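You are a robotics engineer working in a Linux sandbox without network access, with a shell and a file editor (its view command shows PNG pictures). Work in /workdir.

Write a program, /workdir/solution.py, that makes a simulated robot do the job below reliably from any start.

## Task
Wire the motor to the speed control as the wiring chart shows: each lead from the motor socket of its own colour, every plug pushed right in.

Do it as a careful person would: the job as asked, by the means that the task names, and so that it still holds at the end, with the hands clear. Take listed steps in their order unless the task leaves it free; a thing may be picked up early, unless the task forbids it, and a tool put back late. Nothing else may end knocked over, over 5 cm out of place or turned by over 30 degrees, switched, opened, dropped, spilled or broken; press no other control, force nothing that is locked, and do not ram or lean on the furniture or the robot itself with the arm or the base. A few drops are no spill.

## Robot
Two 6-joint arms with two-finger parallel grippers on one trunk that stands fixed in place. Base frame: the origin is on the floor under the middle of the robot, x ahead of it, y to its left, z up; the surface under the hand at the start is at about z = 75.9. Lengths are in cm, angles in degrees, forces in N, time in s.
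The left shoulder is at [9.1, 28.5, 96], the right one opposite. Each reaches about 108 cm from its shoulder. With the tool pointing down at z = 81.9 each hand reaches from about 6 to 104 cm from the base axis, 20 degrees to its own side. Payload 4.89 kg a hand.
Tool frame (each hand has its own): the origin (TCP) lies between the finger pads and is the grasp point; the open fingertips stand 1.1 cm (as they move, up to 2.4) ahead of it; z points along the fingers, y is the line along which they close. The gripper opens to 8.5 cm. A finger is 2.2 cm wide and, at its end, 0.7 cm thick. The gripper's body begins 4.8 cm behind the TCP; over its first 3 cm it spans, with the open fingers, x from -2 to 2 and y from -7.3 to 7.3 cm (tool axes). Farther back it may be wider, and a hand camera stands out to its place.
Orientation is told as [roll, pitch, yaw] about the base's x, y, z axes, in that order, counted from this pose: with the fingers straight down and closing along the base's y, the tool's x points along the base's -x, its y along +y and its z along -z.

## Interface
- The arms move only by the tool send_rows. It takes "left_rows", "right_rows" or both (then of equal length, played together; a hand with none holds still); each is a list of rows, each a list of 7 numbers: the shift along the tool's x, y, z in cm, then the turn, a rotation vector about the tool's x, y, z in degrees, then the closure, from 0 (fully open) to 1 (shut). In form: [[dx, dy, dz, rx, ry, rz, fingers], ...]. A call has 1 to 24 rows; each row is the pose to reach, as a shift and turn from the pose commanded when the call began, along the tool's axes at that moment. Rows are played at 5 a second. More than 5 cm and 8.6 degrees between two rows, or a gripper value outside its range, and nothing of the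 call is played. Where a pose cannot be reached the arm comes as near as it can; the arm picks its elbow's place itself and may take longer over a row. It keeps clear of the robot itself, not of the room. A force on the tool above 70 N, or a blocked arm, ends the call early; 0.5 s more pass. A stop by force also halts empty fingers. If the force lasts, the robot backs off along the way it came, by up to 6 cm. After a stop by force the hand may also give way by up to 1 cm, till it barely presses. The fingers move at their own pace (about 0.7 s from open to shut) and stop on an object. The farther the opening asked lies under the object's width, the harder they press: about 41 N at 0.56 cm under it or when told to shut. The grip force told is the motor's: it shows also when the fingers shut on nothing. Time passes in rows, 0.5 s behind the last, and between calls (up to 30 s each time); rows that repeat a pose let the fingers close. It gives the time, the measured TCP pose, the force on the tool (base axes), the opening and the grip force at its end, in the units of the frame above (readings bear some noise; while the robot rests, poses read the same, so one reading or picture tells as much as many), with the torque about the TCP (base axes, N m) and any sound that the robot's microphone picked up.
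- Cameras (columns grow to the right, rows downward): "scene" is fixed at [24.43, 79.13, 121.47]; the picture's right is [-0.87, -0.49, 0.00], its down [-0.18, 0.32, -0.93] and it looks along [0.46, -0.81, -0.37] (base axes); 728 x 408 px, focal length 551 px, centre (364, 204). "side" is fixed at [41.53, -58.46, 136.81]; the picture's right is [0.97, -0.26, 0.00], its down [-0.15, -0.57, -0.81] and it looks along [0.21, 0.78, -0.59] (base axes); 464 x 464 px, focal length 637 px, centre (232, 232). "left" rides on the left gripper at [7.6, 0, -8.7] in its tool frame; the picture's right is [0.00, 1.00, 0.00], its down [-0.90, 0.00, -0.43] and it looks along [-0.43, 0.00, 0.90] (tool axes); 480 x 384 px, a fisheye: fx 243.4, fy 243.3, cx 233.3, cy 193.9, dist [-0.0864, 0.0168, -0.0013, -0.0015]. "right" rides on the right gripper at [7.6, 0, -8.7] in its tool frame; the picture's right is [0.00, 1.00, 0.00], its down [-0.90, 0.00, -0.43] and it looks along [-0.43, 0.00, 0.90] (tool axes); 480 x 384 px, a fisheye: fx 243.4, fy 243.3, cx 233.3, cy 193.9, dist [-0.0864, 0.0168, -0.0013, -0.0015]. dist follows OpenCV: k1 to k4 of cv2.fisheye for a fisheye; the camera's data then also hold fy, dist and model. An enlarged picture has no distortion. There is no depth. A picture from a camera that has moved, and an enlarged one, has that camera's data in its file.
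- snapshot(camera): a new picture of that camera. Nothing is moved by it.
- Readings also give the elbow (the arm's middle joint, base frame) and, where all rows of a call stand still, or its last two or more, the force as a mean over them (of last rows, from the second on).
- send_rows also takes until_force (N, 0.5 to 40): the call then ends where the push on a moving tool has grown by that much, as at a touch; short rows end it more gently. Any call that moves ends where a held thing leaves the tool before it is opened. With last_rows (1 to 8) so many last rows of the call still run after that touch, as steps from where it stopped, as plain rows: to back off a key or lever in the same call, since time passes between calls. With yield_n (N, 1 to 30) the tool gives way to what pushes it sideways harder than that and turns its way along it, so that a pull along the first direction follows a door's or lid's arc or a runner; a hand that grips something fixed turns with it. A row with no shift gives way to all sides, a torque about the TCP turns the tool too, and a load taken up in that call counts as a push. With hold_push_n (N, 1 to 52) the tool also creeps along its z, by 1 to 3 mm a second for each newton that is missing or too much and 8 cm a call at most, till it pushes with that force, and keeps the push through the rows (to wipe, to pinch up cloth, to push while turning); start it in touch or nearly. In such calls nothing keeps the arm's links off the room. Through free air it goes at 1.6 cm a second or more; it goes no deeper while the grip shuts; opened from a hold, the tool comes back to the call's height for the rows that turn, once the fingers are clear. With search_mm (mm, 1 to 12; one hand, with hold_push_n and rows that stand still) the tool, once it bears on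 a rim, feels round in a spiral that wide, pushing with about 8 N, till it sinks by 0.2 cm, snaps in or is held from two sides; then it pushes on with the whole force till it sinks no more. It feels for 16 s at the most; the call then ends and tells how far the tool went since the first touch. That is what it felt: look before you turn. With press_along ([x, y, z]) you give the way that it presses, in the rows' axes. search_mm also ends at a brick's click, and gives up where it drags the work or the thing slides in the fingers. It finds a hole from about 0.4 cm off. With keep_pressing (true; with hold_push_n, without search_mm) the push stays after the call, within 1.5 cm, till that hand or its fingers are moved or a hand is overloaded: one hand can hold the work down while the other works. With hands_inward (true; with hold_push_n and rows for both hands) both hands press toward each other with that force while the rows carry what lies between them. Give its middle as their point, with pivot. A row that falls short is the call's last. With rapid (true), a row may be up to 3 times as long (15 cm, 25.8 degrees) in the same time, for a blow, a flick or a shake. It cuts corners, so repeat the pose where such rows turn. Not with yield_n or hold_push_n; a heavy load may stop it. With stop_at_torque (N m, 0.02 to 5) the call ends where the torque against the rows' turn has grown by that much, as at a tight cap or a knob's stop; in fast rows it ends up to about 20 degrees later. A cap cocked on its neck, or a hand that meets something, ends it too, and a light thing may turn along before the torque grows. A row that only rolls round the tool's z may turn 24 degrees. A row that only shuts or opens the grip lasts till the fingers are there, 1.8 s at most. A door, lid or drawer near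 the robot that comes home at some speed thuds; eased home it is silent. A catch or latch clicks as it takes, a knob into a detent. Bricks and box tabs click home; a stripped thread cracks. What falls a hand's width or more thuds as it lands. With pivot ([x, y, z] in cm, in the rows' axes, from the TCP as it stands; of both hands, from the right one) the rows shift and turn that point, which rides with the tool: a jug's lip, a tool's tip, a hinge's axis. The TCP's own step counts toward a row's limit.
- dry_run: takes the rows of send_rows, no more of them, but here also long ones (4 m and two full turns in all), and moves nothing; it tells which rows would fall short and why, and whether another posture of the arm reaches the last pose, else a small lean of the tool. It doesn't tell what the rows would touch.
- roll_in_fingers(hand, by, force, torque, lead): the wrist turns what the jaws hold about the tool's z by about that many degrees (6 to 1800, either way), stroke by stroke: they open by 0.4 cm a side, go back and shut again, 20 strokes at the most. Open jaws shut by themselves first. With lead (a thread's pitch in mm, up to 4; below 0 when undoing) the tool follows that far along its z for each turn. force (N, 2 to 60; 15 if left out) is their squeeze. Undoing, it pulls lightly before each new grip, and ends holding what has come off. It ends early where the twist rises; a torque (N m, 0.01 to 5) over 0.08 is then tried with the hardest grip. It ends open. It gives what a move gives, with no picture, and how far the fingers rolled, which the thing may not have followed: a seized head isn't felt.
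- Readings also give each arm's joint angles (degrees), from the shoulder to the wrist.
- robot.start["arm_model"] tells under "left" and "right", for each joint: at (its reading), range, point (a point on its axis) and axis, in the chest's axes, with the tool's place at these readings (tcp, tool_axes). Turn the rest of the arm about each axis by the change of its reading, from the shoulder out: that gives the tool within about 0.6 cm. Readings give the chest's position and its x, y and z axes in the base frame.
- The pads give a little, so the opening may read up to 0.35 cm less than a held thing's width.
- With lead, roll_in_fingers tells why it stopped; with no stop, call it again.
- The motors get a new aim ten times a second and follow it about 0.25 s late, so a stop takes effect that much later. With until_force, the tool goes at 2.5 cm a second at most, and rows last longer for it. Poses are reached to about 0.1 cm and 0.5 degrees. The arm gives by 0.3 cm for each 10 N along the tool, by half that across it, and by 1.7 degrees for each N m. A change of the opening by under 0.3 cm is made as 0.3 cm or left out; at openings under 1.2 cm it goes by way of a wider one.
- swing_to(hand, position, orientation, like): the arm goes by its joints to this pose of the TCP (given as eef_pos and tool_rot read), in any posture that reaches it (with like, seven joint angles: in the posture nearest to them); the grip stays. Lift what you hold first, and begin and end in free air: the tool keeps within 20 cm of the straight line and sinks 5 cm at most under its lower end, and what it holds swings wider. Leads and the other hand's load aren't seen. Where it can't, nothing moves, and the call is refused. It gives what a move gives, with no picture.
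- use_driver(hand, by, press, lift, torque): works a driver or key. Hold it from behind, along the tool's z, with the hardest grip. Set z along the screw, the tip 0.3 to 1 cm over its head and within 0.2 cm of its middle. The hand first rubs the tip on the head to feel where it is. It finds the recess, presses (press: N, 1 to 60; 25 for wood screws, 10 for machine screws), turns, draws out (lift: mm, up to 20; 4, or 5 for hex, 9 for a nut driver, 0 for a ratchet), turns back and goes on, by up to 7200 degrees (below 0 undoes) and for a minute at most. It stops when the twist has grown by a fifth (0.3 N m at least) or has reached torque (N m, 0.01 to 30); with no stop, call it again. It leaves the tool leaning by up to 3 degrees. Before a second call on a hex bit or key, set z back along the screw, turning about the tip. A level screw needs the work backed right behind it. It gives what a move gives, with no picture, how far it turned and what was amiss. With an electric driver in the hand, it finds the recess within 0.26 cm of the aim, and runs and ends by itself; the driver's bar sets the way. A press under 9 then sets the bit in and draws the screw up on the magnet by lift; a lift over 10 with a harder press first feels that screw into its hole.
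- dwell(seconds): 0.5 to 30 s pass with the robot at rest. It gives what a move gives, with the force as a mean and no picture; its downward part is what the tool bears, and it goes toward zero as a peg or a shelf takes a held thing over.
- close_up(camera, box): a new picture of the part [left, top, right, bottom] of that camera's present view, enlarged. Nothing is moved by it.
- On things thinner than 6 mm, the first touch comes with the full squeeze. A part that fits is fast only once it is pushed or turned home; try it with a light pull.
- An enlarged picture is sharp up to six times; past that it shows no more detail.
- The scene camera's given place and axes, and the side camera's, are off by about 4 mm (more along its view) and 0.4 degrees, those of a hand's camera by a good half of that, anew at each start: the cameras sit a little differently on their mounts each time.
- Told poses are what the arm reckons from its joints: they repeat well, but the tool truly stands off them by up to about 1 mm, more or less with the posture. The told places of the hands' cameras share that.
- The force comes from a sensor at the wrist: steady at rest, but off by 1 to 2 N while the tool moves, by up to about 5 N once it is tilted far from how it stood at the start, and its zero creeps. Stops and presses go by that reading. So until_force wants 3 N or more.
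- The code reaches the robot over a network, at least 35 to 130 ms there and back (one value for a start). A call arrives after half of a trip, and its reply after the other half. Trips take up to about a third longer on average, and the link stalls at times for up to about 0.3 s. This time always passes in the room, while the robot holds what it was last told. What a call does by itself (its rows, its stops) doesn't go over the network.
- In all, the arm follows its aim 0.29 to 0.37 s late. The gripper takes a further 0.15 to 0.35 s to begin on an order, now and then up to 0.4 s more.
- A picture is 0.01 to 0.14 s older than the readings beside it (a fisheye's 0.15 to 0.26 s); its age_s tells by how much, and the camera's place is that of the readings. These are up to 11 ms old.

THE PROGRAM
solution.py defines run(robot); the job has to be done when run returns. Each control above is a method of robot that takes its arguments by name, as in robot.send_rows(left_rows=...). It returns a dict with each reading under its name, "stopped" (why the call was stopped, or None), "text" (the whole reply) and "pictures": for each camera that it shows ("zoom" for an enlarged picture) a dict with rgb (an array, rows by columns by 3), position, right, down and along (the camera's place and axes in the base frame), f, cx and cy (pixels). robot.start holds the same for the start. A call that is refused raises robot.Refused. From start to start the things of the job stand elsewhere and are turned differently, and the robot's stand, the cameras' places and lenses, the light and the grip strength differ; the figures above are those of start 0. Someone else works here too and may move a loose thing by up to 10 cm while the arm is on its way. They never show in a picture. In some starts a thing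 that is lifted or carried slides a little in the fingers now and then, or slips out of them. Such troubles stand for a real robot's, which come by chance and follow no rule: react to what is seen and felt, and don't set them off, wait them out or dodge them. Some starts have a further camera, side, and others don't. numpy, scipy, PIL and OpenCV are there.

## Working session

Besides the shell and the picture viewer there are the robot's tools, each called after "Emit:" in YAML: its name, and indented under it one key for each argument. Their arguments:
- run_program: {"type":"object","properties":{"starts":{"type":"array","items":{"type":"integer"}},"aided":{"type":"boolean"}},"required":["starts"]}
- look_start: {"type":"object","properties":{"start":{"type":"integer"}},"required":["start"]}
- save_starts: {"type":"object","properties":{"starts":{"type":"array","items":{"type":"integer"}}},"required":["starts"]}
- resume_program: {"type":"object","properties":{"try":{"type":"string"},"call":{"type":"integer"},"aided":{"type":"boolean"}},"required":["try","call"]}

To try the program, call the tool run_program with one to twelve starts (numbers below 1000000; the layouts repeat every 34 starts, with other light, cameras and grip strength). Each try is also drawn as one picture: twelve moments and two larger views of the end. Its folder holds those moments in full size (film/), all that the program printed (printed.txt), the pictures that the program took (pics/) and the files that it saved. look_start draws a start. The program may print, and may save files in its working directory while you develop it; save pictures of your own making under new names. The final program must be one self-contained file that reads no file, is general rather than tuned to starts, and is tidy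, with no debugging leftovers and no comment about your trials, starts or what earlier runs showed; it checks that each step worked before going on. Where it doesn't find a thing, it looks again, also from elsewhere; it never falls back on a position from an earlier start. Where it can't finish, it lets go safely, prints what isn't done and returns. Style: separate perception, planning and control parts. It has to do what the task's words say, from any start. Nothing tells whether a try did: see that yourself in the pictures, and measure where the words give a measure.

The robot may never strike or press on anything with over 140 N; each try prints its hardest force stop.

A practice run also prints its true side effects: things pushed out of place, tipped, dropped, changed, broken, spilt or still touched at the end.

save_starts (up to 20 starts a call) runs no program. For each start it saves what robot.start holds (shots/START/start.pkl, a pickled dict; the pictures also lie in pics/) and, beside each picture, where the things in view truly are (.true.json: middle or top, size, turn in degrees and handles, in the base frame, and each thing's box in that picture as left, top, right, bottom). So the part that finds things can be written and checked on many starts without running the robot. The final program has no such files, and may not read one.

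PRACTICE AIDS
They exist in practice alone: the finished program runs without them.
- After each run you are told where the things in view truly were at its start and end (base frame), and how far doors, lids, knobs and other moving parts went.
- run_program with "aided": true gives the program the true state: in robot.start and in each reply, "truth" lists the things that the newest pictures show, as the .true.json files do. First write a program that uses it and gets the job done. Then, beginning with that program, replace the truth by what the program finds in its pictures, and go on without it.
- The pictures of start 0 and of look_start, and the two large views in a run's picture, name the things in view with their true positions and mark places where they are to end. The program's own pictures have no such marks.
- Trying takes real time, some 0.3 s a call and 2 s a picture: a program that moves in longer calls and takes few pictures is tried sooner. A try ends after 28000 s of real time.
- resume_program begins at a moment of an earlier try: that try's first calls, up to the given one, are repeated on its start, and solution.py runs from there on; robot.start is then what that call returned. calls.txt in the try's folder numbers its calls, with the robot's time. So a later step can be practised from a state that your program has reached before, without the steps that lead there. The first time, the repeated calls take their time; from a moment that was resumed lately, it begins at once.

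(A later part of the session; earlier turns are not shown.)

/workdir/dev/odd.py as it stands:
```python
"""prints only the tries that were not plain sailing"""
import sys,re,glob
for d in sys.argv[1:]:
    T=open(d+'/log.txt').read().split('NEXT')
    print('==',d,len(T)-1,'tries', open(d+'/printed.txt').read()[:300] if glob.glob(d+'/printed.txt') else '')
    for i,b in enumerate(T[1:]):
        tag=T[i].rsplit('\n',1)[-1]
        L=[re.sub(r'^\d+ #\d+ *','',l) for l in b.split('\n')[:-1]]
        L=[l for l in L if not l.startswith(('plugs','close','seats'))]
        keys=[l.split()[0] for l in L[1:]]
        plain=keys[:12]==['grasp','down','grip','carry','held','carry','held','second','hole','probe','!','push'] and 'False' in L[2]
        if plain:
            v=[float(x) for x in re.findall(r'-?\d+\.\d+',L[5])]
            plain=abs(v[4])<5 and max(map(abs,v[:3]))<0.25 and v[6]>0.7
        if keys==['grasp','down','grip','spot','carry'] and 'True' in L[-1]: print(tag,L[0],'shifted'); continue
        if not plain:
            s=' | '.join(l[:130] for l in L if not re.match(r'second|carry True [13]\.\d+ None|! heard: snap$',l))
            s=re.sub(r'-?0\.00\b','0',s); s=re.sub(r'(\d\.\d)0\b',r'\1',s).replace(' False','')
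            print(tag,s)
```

Emit:
run_program:
  starts: [19,10,12,14,15,17,18,20,21,23]
  aided: true

```text
start 19: the program ran to its end; ended at 613 s after 303 calls; force stops 0; side effects: none; picture: runs/015_start19/film.png
truly, at the start (base frame, cm): yellow patch lead middle [48.5, 30.9, 76.2]; yellow plug middle [33.4, 44.8, 76.5], turned 116.0 degrees; yellow plug middle [63.5, 17.0, 76.5], turned -38.0 degrees; white patch lead middle [47.1, 37.9, 76.2]; white plug middle [32.6, 52.3, 76.5], turned 119.0 degrees; white plug middle [61.6, 23.3, 76.5], turned -49.0 degrees; black patch lead middle [51.6, 38.7, 76.2]; black plug middle [37.1, 53.1, 76.5], turned 125.0 degrees; black plug middle [66.1, 24.1, 76.5], turned -43.0 degrees; blue patch lead middle [50.6, 43.9, 76.2]; blue plug middle [36.1, 58.3, 76.5], turned 160.0 degrees; blue plug middle [65.1, 29.4, 76.5], turned -57.0 degrees; red patch lead middle [55.9, 44.1, 76.2]; red plug middle [42.0, 59.1, 76.5], turned 139.0 degrees; red plug middle [70.0, 29.2, 76.5], turned -53.0 degrees; plain yoke clamp middle [31.0, 105.9, 76.3], turned 67.0 degrees
truly, at the end (base frame, cm): yellow patch lead middle [52.9, 35.5, 79.0]; yellow plug middle [49.7, 51.0, 79.9], turned 72.0 degrees; yellow plug middle [68.5, 32.2, 79.9], turned -29.0 degrees; white patch lead middle [47.1, 43.0, 79.2]; white plug middle [42.1, 58.6, 79.9], turned 151.0 degrees; white plug middle [60.9, 39.8, 79.9], turned 79.0 degrees; black patch lead middle [51.5, 37.0, 78.9]; black plug middle [52.2, 48.5, 79.9], turned -106.0 degrees; black plug middle [66.0, 34.7, 79.9], turned 159.0 degrees; blue patch lead middle [44.8, 42.3, 77.8]; blue plug middle [44.6, 56.1, 79.9], turned -130.0 degrees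; blue plug middle [58.3, 42.4, 79.9], turned -178.0 degrees; red patch lead middle [48.4, 39.2, 77.7]; red plug middle [47.1, 53.5, 79.9], turned 136.0 degrees; red plug middle [63.4, 37.3, 79.9], turned 88.0 degrees
truly, parts that move: meter switch turns from 0 (shut) to 90 (open) degrees: 0 at the start, 0 to 0 on the way, 0 at the end; red mains switch turns from 0 (shut) to 90 (open) degrees: 0 at the start, 0 to 0 on the way, 0 at the end

start 10: the program ran to its end; ended at 500 s after 245 calls; force stops 0; side effects: none; picture: runs/015_start10/film.png
truly, at the start (base frame, cm): yellow patch lead middle [67.6, -17.1, 76.2]; yellow plug middle [68.3, 3.4, 76.5], turned 66.0 degrees; yellow plug middle [66.8, -37.6, 76.5], turned -87.0 degrees; white patch lead middle [70.9, -4.3, 76.2]; white plug middle [70.5, 16.2, 76.5], turned 76.0 degrees; white plug middle [71.3, -24.8, 76.5], turned -95.0 degrees; black patch lead middle [72.6, -15.3, 76.2]; black plug middle [73.2, 5.2, 76.5], turned 77.0 degrees; black plug middle [71.9, -35.7, 76.5], turned -89.0 degrees; blue patch lead middle [76.8, -0.2, 76.2]; blue plug middle [76.8, 20.3, 76.5], turned 117.0 degrees; blue plug middle [76.9, -20.7, 76.5], turned -104.0 degrees; red patch lead middle [78.8, -11.0, 76.2]; red plug middle [80.9, 9.4, 76.5], turned 90.0 degrees; red plug middle [76.8, -31.4, 76.5], turned -102.0 degrees
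truly, at the end (base frame, cm): yellow patch lead middle [72.6, -17.2, 78.7]; yellow plug middle [81.2, -4.1, 79.9], turned -99.0 degrees; yellow plug middle [81.2, -30.7, 79.9], turned -52.0 degrees; white patch lead middle [72.7, -6.6, 78.5]; white plug middle [81.2, 6.7, 79.9], turned -109.0 degrees; white plug middle [81.2, -19.9, 79.9], turned -156.0 degrees; black patch lead middle [71.4, -18.0, 77.8]; black plug middle [81.2, -7.7, 79.9], turned -177.0 degrees; black plug middle [81.2, -27.1, 79.9], turned 37.0 degrees; blue patch lead middle [71.2, -6.5, 77.7]; blue plug middle [81.2, 3.1, 79.9], turned 121.0 degrees; blue plug middle [81.2, -16.3, 79.9], turned 161.0 degrees; red patch lead middle [72.2, -12.6, 77.6]; red plug middle [81.2, -0.5, 79.9], turned 105.0 degrees; red plug middle [81.2, -23.5, 79.9], turned -60.0 degrees
truly, parts that move: meter switch turns from 0 (shut) to 90 (open) degrees: 0 at the start, 0 to 0 on the way, 0 at the end; red mains switch turns from 0 (shut) to 90 (open) degrees: 0 at the start, 0 to 0 on the way, 0 at the end

start 12: the program ran to its end; ended at 535 s after 272 calls; force stops 0; side effects: none; picture: runs/015_start12/film.png
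truly, at the start (base frame, cm): yellow patch lead middle [63.1, -3.3, 76.2]; yellow plug middle [63.3, 17.2, 76.5], turned 57.0 degrees; yellow plug middle [63.4, -23.8, 76.5], turned -83.0 degrees; white patch lead middle [70.1, 12.8, 76.3]; white plug middle [75.7, 32.1, 76.5], turned 47.0 degrees; white plug middle [64.1, -6.3, 76.5], turned -99.0 degrees; black patch lead middle [66.5, 3.2, 76.2]; black plug middle [67.0, 23.7, 76.5], turned 78.0 degrees; black plug middle [67.5, -17.2, 76.5], turned -87.0 degrees; blue patch lead middle [70.8, 8.5, 76.3]; blue plug middle [70.9, 29.0, 76.5], turned 99.0 degrees; blue plug middle [70.5, -12.0, 76.5], turned -123.0 degrees; red patch lead middle [74.0, 0.1, 76.2]; red plug middle [75.7, 20.5, 76.5], turned 90.0 degrees; red plug middle [72.4, -20.4, 76.5], turned -101.0 degrees
truly, at the end (base frame, cm): yellow patch lead middle [67.7, -1.9, 78.4]; yellow plug middle [76.2, 10.9, 79.9], turned 83.0 degrees; yellow plug middle [76.2, -15.7, 79.9], turned -8.0 degrees; white patch lead middle [68.0, 8.2, 77.7]; white plug middle [76.2, 21.7, 79.9], turned -89.0 degrees; white plug middle [76.2, -4.9, 79.9], turned -110.0 degrees; black patch lead middle [66.6, -1.7, 78.0]; black plug middle [76.2, 7.3, 79.9], turned -56.0 degrees; black plug middle [76.2, -12.1, 79.9], turned -99.0 degrees; blue patch lead middle [66.2, 8.2, 77.9]; blue plug middle [76.2, 18.1, 79.9], turned 54.0 degrees; blue plug middle [76.2, -1.3, 79.9], turned -106.0 degrees; red patch lead middle [62.6, 1.6, 75.2]; red plug middle [54.8, 6.5, 61.4], turned -179.0 degrees; red plug middle [76.2, -8.5, 79.9], turned 94.0 degrees
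truly, parts that move: meter switch turns from 0 (shut) to 90 (open) degrees: 0 at the start, 0 to 0 on the way, 0 at the end; red mains switch turns from 0 (shut) to 90 (open) degrees: 0 at the start, 0 to 0 on the way, 0 at the end
Not done: the red lead is not plugged into the control box.

start 14: the program ran to its end; ended at 524 s after 242 calls; force stops 0; side effects: none; picture: runs/015_start14/film.png
truly, at the start (base frame, cm): yellow patch lead middle [72.5, 0.0, 76.2]; yellow plug middle [72.9, 20.5, 76.5], turned 67.0 degrees; yellow plug middle [72.0, -20.5, 76.5], turned -86.0 degrees; white patch lead middle [76.9, 2.9, 76.2]; white plug middle [77.4, 23.4, 76.5], turned 72.0 degrees; white plug middle [76.3, -17.6, 76.5], turned -95.0 degrees; black patch lead middle [78.3, -10.1, 76.2]; black plug middle [78.2, 10.4, 76.5], turned 83.0 degrees; black plug middle [78.4, -30.6, 76.5], turned -87.0 degrees; blue patch lead middle [80.8, 7.4, 76.2]; blue plug middle [81.5, 27.9, 76.5], turned 115.0 degrees; blue plug middle [80.2, -13.1, 76.5], turned -106.0 degrees; red patch lead middle [85.1, -0.5, 76.2]; red plug middle [85.1, 20.0, 76.5], turned 96.0 degrees; red plug middle [85.2, -21.0, 76.5], turned -96.0 degrees
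truly, at the end (base frame, cm): yellow patch lead middle [77.7, -7.1, 78.7]; yellow plug middle [86.2, 5.9, 79.9], turned 63.0 degrees; yellow plug middle [86.2, -20.7, 79.9], turned -11.0 degrees; white patch lead middle [77.7, 3.6, 78.7]; white plug middle [86.2, 16.7, 79.9], turned 63.0 degrees; white plug middle [86.2, -9.9, 79.9], turned 102.0 degrees; black patch lead middle [76.3, -7.8, 77.8]; black plug middle [86.2, 2.3, 79.9], turned 176.0 degrees; black plug middle [86.2, -17.1, 79.9], turned 46.0 degrees; blue patch lead middle [77.2, 5.1, 77.8]; blue plug middle [86.2, 13.1, 79.9], turned -41.0 degrees; blue plug middle [86.2, -6.3, 79.9], turned -72.0 degrees; red patch lead middle [77.2, -1.1, 77.7]; red plug middle [86.2, 9.5, 79.9], turned -11.0 degrees; red plug middle [86.2, -13.5, 79.9], turned 91.0 degrees
truly, parts that move: meter switch turns from 0 (shut) to 90 (open) degrees: 0 at the start, 0 to 0 on the way, 0 at the end; red mains switch turns from 0 (shut) to 90 (open) degrees: 0 at the start, 0 to 0 on the way, 0 at the end

start 15: the program ran to its end; ended at 494 s after 235 calls; force stops 0; side effects: none; picture: runs/015_start15/film.png
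truly, at the start (base frame, cm): yellow patch lead middle [61.7, -1.8, 76.2]; yellow plug middle [60.8, 18.7, 76.5], turned 71.0 degrees; yellow plug middle [62.6, -22.3, 76.5], turned -83.0 degrees; white patch lead middle [65.9, 0.2, 76.2]; white plug middle [65.8, 20.7, 76.5], turned 74.0 degrees; white plug middle [65.8, -20.3, 76.5], turned -94.0 degrees; black patch lead middle [68.0, -9.3, 76.2]; black plug middle [69.4, 11.2, 76.5], turned 76.0 degrees; black plug middle [66.6, -29.7, 76.5], turned -91.0 degrees; blue patch lead middle [70.7, -0.4, 76.2]; blue plug middle [70.0, 20.1, 76.5], turned 119.0 degrees; blue plug middle [71.5, -20.8, 76.5], turned -102.0 degrees; red patch lead middle [74.8, -0.3, 76.2]; red plug middle [74.3, 20.1, 76.5], turned 97.0 degrees; red plug middle [75.5, -20.8, 76.5], turned -94.0 degrees
truly, at the end (base frame, cm): yellow patch lead middle [67.6, -7.4, 78.8]; yellow plug middle [76.2, 5.9, 79.9], turned 19.0 degrees; yellow plug middle [76.2, -20.7, 79.9], turned -77.0 degrees; white patch lead middle [67.8, 3.0, 78.7]; white plug middle [76.2, 16.7, 79.9], turned 36.0 degrees; white plug middle [76.2, -9.9, 79.9], turned 73.0 degrees; black patch lead middle [66.3, -8.1, 77.9]; black plug middle [76.2, 2.3, 79.9], turned 161.0 degrees; black plug middle [76.2, -17.1, 79.9], turned 31.0 degrees; blue patch lead middle [66.3, 3.6, 77.7]; blue plug middle [76.2, 13.1, 79.9], turned 93.0 degrees; blue plug middle [76.2, -6.3, 79.9], turned -153.0 degrees; red patch lead middle [67.0, -1.9, 77.7]; red plug middle [76.2, 9.5, 79.9], turned -94.0 degrees; red plug middle [76.2, -13.5, 79.9], turned 42.0 degrees
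truly, parts that move: meter switch turns from 0 (shut) to 90 (open) degrees: 0 at the start, 0 to 0 on the way, 0 at the end; red mains switch turns from 0 (shut) to 90 (open) degrees: 0 at the start, 0 to 0 on the way, 0 at the end

start 17: the program ran to its end; ended at 508 s after 245 calls; force stops 0; side effects: none; picture: runs/015_start17/film.png
truly, at the start (base frame, cm): yellow patch lead middle [72.6, -18.4, 76.2]; yellow plug middle [66.9, 1.0, 76.5], turned 112.0 degrees; yellow plug middle [79.4, -37.7, 76.5], turned -58.0 degrees; white patch lead middle [70.6, 2.2, 76.3]; white plug middle [73.1, 22.6, 76.5], turned -38.0 degrees; white plug middle [67.1, -18.0, 76.6], turned -102.0 degrees; black patch lead middle [73.1, -12.8, 76.3]; black plug middle [73.2, 7.7, 76.5], turned 44.0 degrees; black plug middle [74.2, -33.1, 76.5], turned -81.0 degrees; blue patch lead middle [77.8, 0.1, 76.2]; blue plug middle [80.0, 20.5, 76.5], turned 113.0 degrees; blue plug middle [77.1, -20.3, 76.5], turned -136.0 degrees; red patch lead middle [78.4, -8.6, 76.3]; red plug middle [77.4, 11.9, 76.6], turned 96.0 degrees; red plug middle [78.5, -29.1, 76.5], turned -80.0 degrees
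truly, at the end (base frame, cm): yellow patch lead middle [72.8, -12.2, 77.9]; yellow plug middle [81.2, 0.9, 79.9], turned 141.0 degrees; yellow plug middle [81.2, -25.7, 79.9], turned -173.0 degrees; white patch lead middle [72.8, -1.5, 78.2]; white plug middle [81.2, 11.7, 79.9], turned 169.0 degrees; white plug middle [81.2, -14.9, 79.9], turned 95.0 degrees; black patch lead middle [71.9, -14.0, 77.7]; black plug middle [81.2, -2.7, 79.9], turned -161.0 degrees; black plug middle [81.2, -22.1, 79.9], turned -19.0 degrees; blue patch lead middle [71.9, -0.4, 77.6]; blue plug middle [81.2, 8.1, 79.9], turned 170.0 degrees; blue plug middle [81.2, -11.3, 79.9], turned -4.0 degrees; red patch lead middle [72.4, -7.6, 77.6]; red plug middle [81.2, 4.5, 79.9], turned 97.0 degrees; red plug middle [81.2, -18.5, 79.9], turned -61.0 degrees
truly, parts that move: meter switch turns from 0 (shut) to 90 (open) degrees: 0 at the start, 0 to 0 on the way, 0 at the end; red mains switch turns from 0 (shut) to 90 (open) degrees: 0 at the start, 0 to 0 on the way, 0 at the end

start 18: the program ran to its end; ended at 442 s after 216 calls; force stops 0; side effects: none; picture: runs/015_start18/film.png
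truly, at the start (base frame, cm): yellow patch lead middle [63.3, -10.1, 76.2]; yellow plug middle [63.6, 10.4, 76.5], turned 68.0 degrees; yellow plug middle [62.9, -30.6, 76.5], turned -86.0 degrees; white patch lead middle [66.8, 4.5, 76.2]; white plug middle [67.0, 25.0, 76.5], turned 74.0 degrees; white plug middle [66.5, -16.0, 76.5], turned -95.0 degrees; black patch lead middle [61.2, -1.5, 76.2]; black plug middle [61.3, 19.0, 76.5], turned 79.0 degrees; black plug middle [60.9, -22.0, 76.5], turned -88.0 degrees; blue patch lead middle [75.9, 10.4, 76.2]; blue plug middle [79.1, 30.7, 76.5], turned 117.0 degrees; blue plug middle [74.1, -10.0, 76.5], turned -118.0 degrees; red patch lead middle [71.5, -7.9, 76.2]; red plug middle [73.6, 12.5, 76.5], turned 90.0 degrees; red plug middle [69.6, -28.3, 76.5], turned -101.0 degrees
truly, at the end (base frame, cm): yellow patch lead middle [67.7, -7.2, 78.5]; yellow plug middle [76.2, 5.9, 79.9], turned -119.0 degrees; yellow plug middle [76.2, -20.7, 79.9], turned 57.0 degrees; white patch lead middle [67.9, 3.5, 78.0]; white plug middle [76.2, 16.7, 79.9], turned 93.0 degrees; white plug middle [76.2, -9.9, 79.9], turned -66.0 degrees; black patch lead middle [66.1, -7.4, 78.3]; black plug middle [76.2, 2.3, 79.9], turned 46.0 degrees; black plug middle [76.2, -17.1, 79.9], turned -26.0 degrees; blue patch lead middle [66.2, 3.3, 77.8]; blue plug middle [76.2, 13.1, 79.9], turned 109.0 degrees; blue plug middle [76.2, -6.3, 79.9], turned 95.0 degrees; red patch lead middle [67.0, -2.7, 77.7]; red plug middle [76.2, 9.5, 79.9], turned -91.0 degrees; red plug middle [76.2, -13.5, 79.9], turned 2.0 degrees
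truly, parts that move: meter switch turns from 0 (shut) to 90 (open) degrees: 0 at the start, 0 to 0 on the way, 0 at the end; red mains switch turns from 0 (shut) to 90 (open) degrees: 0 at the start, 0 to 0 on the way, 0 at the end

start 20: the program ran to its end; ended at 523 s after 251 calls; force stops 0; side effects: none; picture: runs/015_start20/film.png
truly, at the start (base frame, cm): yellow patch lead middle [67.1, 7.1, 76.2]; yellow plug middle [67.4, 27.6, 76.5], turned 67.0 degrees; yellow plug middle [66.7, -13.4, 76.5], turned -86.0 degrees; white patch lead middle [71.8, 15.5, 76.2]; white plug middle [73.3, 35.9, 76.5], turned 70.0 degrees; white plug middle [70.3, -5.0, 76.5], turned -98.0 degrees; black patch lead middle [76.6, 18.3, 76.2]; black plug middle [78.3, 38.7, 76.5], turned 128.0 degrees; black plug middle [73.7, -2.0, 76.5], turned -109.0 degrees; blue patch lead middle [76.6, 10.2, 76.3]; blue plug middle [74.3, 30.4, 76.5], turned 85.0 degrees; blue plug middle [76.8, -10.3, 76.5], turned -81.0 degrees; red patch lead middle [80.5, 3.6, 76.2]; red plug middle [80.0, 24.1, 76.5], turned 97.0 degrees; red plug middle [81.1, -16.9, 76.5], turned -94.0 degrees
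truly, at the end (base frame, cm): yellow patch lead middle [72.6, 2.9, 78.8]; yellow plug middle [81.2, 15.9, 79.9], turned -12.0 degrees; yellow plug middle [81.2, -10.7, 79.9], turned -21.0 degrees; white patch lead middle [72.8, 13.7, 78.6]; white plug middle [81.2, 26.7, 79.9], turned 123.0 degrees; white plug middle [81.2, 0.1, 79.9], turned -37.0 degrees; black patch lead middle [72.7, 4.6, 78.3]; black plug middle [81.2, 12.3, 79.9], turned -58.0 degrees; black plug middle [81.2, -7.1, 79.9], turned 90.0 degrees; blue patch lead middle [71.2, 13.0, 77.8]; blue plug middle [81.2, 23.1, 79.9], turned 146.0 degrees; blue plug middle [81.2, 3.7, 79.9], turned -80.0 degrees; red patch lead middle [71.8, 7.9, 77.7]; red plug middle [81.2, 19.4, 79.9], turned -91.0 degrees; red plug middle [81.2, -3.5, 79.9], turned 151.0 degrees
truly, parts that move: meter switch turns from 0 (shut) to 90 (open) degrees: 0 at the start, 0 to 0 on the way, 0 at the end; red mains switch turns from 0 (shut) to 90 (open) degrees: 0 at the start, 0 to 0 on the way, 0 at the end

start 21: the program ran to its end; ended at 504 s after 253 calls; force stops 0; side effects: none; picture: runs/015_start21/film.png
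truly, at the start (base frame, cm): yellow patch lead middle [62.1, -17.2, 76.2]; yellow plug middle [64.8, 3.1, 76.5], turned 54.0 degrees; yellow plug middle [61.1, -37.7, 76.5], turned -66.0 degrees; white patch lead middle [61.4, -6.8, 76.2]; white plug middle [63.0, 13.6, 76.5], turned 56.0 degrees; white plug middle [60.1, -27.2, 76.5], turned -107.0 degrees; black patch lead middle [68.6, -14.4, 76.2]; black plug middle [68.3, 6.1, 76.5], turned 80.0 degrees; black plug middle [68.8, -34.9, 76.5], turned -87.0 degrees; blue patch lead middle [74.6, -5.0, 76.2]; blue plug middle [77.4, 15.3, 76.5], turned 127.0 degrees; blue plug middle [71.3, -25.2, 76.5], turned -96.0 degrees; red patch lead middle [75.0, -17.8, 76.3]; red plug middle [72.7, 2.4, 76.6], turned 104.0 degrees; red plug middle [75.4, -38.3, 76.5], turned -108.0 degrees
truly, at the end (base frame, cm): yellow patch lead middle [67.7, -17.2, 78.6]; yellow plug middle [76.2, -4.1, 79.9], turned 86.0 degrees; yellow plug middle [76.2, -30.7, 79.9], turned 10.0 degrees; white patch lead middle [67.7, -6.4, 78.8]; white plug middle [76.2, 6.7, 79.9], turned -86.0 degrees; white plug middle [76.2, -19.9, 79.9], turned -42.0 degrees; black patch lead middle [66.3, -17.2, 77.8]; black plug middle [76.2, -7.7, 79.9], turned 38.0 degrees; black plug middle [76.2, -27.1, 79.9], turned 143.0 degrees; blue patch lead middle [66.3, -6.3, 77.8]; blue plug middle [76.2, 3.1, 79.9], turned -85.0 degrees; blue plug middle [76.2, -16.3, 79.9], turned 131.0 degrees; red patch lead middle [67.0, -12.7, 77.7]; red plug middle [76.2, -0.5, 79.9], turned 2.0 degrees; red plug middle [76.2, -23.5, 79.9], turned 91.0 degrees
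truly, parts that move: meter switch turns from 0 (shut) to 90 (open) degrees: 0 at the start, 0 to 0 on the way, 0 at the end; red mains switch turns from 0 (shut) to 90 (open) degrees: 0 at the start, 0 to 0 on the way, 0 at the end

start 23: the program ran to its end; ended at 677 s after 330 calls; force stops 0; side effects: none; picture: runs/015_start23/film.png
truly, at the start (base frame, cm): yellow patch lead middle [67.2, -1.1, 76.2]; yellow plug middle [67.7, 19.4, 76.5], turned 67.0 degrees; yellow plug middle [66.6, -21.6, 76.5], turned -87.0 degrees; white patch lead middle [71.4, 8.3, 76.2]; white plug middle [72.4, 28.8, 76.5], turned 72.0 degrees; white plug middle [70.3, -12.2, 76.5], turned -97.0 degrees; black patch lead middle [75.8, -4.9, 76.2]; black plug middle [74.6, 15.6, 76.5], turned 82.0 degrees; black plug middle [76.8, -25.4, 76.5], turned -85.0 degrees; blue patch lead middle [77.7, 9.0, 76.3]; blue plug middle [77.3, 29.2, 76.5], turned 91.0 degrees; blue plug middle [81.5, -11.0, 76.5], turned -48.0 degrees; red patch lead middle [79.8, 3.7, 76.2]; red plug middle [80.9, 23.9, 76.5], turned 76.0 degrees; red plug middle [77.7, -16.6, 76.5], turned -112.0 degrees
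truly, at the end (base frame, cm): yellow patch lead middle [72.7, -2.2, 78.8]; yellow plug middle [81.2, 10.9, 79.9], turned -78.0 degrees; yellow plug middle [81.2, -15.7, 79.9], turned 27.0 degrees; white patch lead middle [74.5, 6.8, 78.6]; white plug middle [81.2, 21.7, 79.9], turned -89.0 degrees; white plug middle [81.1, -4.9, 79.9], turned -73.0 degrees; black patch lead middle [71.8, -4.2, 77.8]; black plug middle [81.2, 7.3, 79.9], turned -103.0 degrees; black plug middle [81.2, -12.1, 79.9], turned 88.0 degrees; blue patch lead middle [71.7, 9.8, 77.8]; blue plug middle [81.2, 18.1, 79.9], turned 104.0 degrees; blue plug middle [81.2, -1.3, 79.9], turned -80.0 degrees; red patch lead middle [72.1, 2.7, 77.6]; red plug middle [81.2, 14.5, 79.9], turned 139.0 degrees; red plug middle [81.2, -8.5, 79.9], turned 99.0 degrees
truly, parts that move: meter switch turns from 0 (shut) to 90 (open) degrees: 0 at the start, 0 to 0 on the way, 0 at the end; red mains switch turns from 0 (shut) to 90 (open) degrees: 0 at the start, 0 to 0 on the way, 0 at the end
```

```bash
cd /workdir && sed -i "s/keys\[:12\]==\['grasp','down','grip','carry','held','carry','held','second','hole','probe','!','push'\]/keys[:10]==['grasp','down','grip','carry','held','carry','hole','probe','!','push']/" dev/odd.py && python3 - <<'E'
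p='/workdir/dev/odd.py'; t=open(p).read()
t=t.replace("""        if plain:
            v=[float(x) for x in re.findall(r'-?\\d+\\.\\d+',L[5])]
            plain=abs(v[4])<5 and max(map(abs,v[:3]))<0.25 and v[6]>0.7
""","""        if keys.count('push')==1 and keys.count('probe')<=2 and keys.count('hole')==1 and 'rock' not in keys and 'spot' not in keys and 'True' in L[-1] and 'push' in L[-1]:
            plain=True; m=re.search(r'\\[\\S+ (\\S+) (\\S+)',L[1]); short.append(('p2' if keys.count('probe')==2 else '.')+('h' if keys.count('held')>1 else '')+('e' if float(m.group(2)) else ''))
""")
t=t.replace("print(tag,L[0],'shifted'); continue","short.append('S'); continue")
t=t.replace("    for i,b in enumerate","    short=[]\n    for i,b in enumerate")
t=t.replace("            print(tag,s)\n","            s=re.sub(r'; the commanded[^|]*','',s).replace('the force on the tool changed by as much as was asked','FORCE'); s=re.sub(r'stopped in row (\\d+) \\(\\w+ hand\\):',r'@\\1',s)\n            print(tag,s); short.append('X')\n    print('  ',*short)\n")
open(p,'w').write(t)
E
python3 dev/odd.py runs/015* | cut -c1-460
```

```text
== runs/015_start10 11 tries 
   . . S . . . . . p2h p2 .
== runs/015_start12 11 tries Not done: the red lead is not plugged into the control box.

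270 #45    [yel -14.1 2.7 89 0.97] control 0 | grasp right [2.4 0.19 0 <[0.25 0 -2.22]|[0 0 0]>] | down [0.03 0.08 -0.02] | grip 1.27 34.7 | held [0.03 -0.04 0 -6.4] 1.13 | held [0.03 -0.02 -0.01 -6.54] 1.11 | held [0.02 -0.02 -0.01 -6.49] 1.1 | spot <[-7.0 2.51 0.65]|[0 0 87.95]>
   S . . . . . X . . . .
== runs/015_start14 11 tries 
   . p2 S . . .h . . . . .
== runs/015_start15 11 tries 
   . S . . . . .h . . . .
== runs/015_start17 11 tries 
   . .h . .h .h . S . . . .
== runs/015_start18 10 tries 
   . . . . . . . . . .
== runs/015_start19 13 tries 
364 #59    [whi -13.6 -25.4 -78 0.75] motor 0 | grasp left [2.4 0.16 0 <[0.25 0 -2.22]|[0 0 0]>] | down [0 -0.04 -0.01] | grip 1.33 35.5 | held [-0.19 -0.12 0.02 6.59] 0.8 | held [-0.1 -0.11 0.04 7.18] 0.78 | held [0.07 0.02 -0.02 5.54] 0.77 | hole -0.1 1.0 | probe 0 0.04 [-0.28 -0.26 -0.16] True | probe 0 0.18 [0.09 -0.22 0.15] True | probe 0 -0.1 [0.23 -0.21 -0.18] True | probe 0 0.32 [-0.22 -0.05 0.3] True | probe 0.15 0.08 [-0.12 -0.08 -0.03] True | pr
   . S . S . . . . . X . . .h
== runs/015_start20 11 tries 
330 #55    [red -4.4 -29.7 -62 0.94] motor 0 | grasp right [2.4 0.79 0 <[0.25 0 -2.22]|[-7.0 6.0 0]>] | down [0.04 -0.01 0.08] | grip 1.33 40.7 | held [0.08 -0.04 0.06 2.09] 1.11 | held [0.07 -0.02 0.04 2.19] 1.09 | held [0.11 0 0.04 2.42] 1.03 | hole 0 1.13 | probe 0 0.04 [0.54 0 -0.13] | push 1.17 | rock 1.61 True [-6.5 -2.1 -4.7]
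   . . S . . . . X .e . .
== runs/015_start21 11 tries 
   . .h S . .h .h . . . . .
== runs/015_start23 15 tries 
336 #55    [whi -14.2 -25.9 72 0.69] motor 0 | grasp right [2.4 0.44 0 <[0.25 0 -2.22]|[0 0 0]>] | down [0 -0.04 -0.03] | grip 1.3 34.8 | held [-0.58 -0.04 -0.1 -2.87] 0.75 | held [-0.63 0 0.06 4.92] 0.78 | held [-0.63 -0.07 0.06 4.83] 0.68 | hole 0.01 1.1 | probe 0 0.04 [-0.7 0.1 0.19] True | probe 0 0.18 [0.32 -0.01 0.13] | push 0.23 | rock 0.43 [-23.1 -1.8 5.6] | held [-0.06 0.04 -0.04 -3.17] 0.75 | held [-0.03 -0.08 0.05 0.39] 0.75 | held [-0.08 -0.07 
406 #66    [whi -10.2 -27.3 25 0.68] motor 1 | grasp right [2.4 0.53 0 <[-0.1 0 -2.22]|[0 0 0]>] | down [0.02 0.06 -0.08] | grip 1.33 35.4 | held [-0.45 -0.05 0.05 4.25] 0.63 | held [-0.45 -0.07 0.07 5.99] 0.73 | held [-0.41 -0.05 0.05 6.11] 0.64 | spot <[-11.0 -26.91 0.65]|[0 0 -90]>
   S . S S . .h . .h X X .h . . . .
```

```bash
cd /workdir; ls; ls runs | tail -30; wc -l src/*
```

```text
dev
pics
runs
shots
solution.py
src
start0
v
009_start0
009_start4
010_start0
010_start13
010_start4
010_start8
011_start4
012_start1
012_start13
012_start22
012_start5
013_start22
014_start11
014_start16
014_start19
014_start2
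014_start3
014_start6
014_start7
014_start9
015_start10
015_start12
015_start14
015_start15
015_start17
015_start18
015_start19
015_start20
015_start21
015_start23
  106 src/10_head.py
  110 src/20_picture.py
  151 src/30_boxes.py
  193 src/40_plugs.py
   84 src/50_reach.py
  210 src/60_plan.py
  137 src/70_arm.py
  400 src/80_job.py
 1391 total
```

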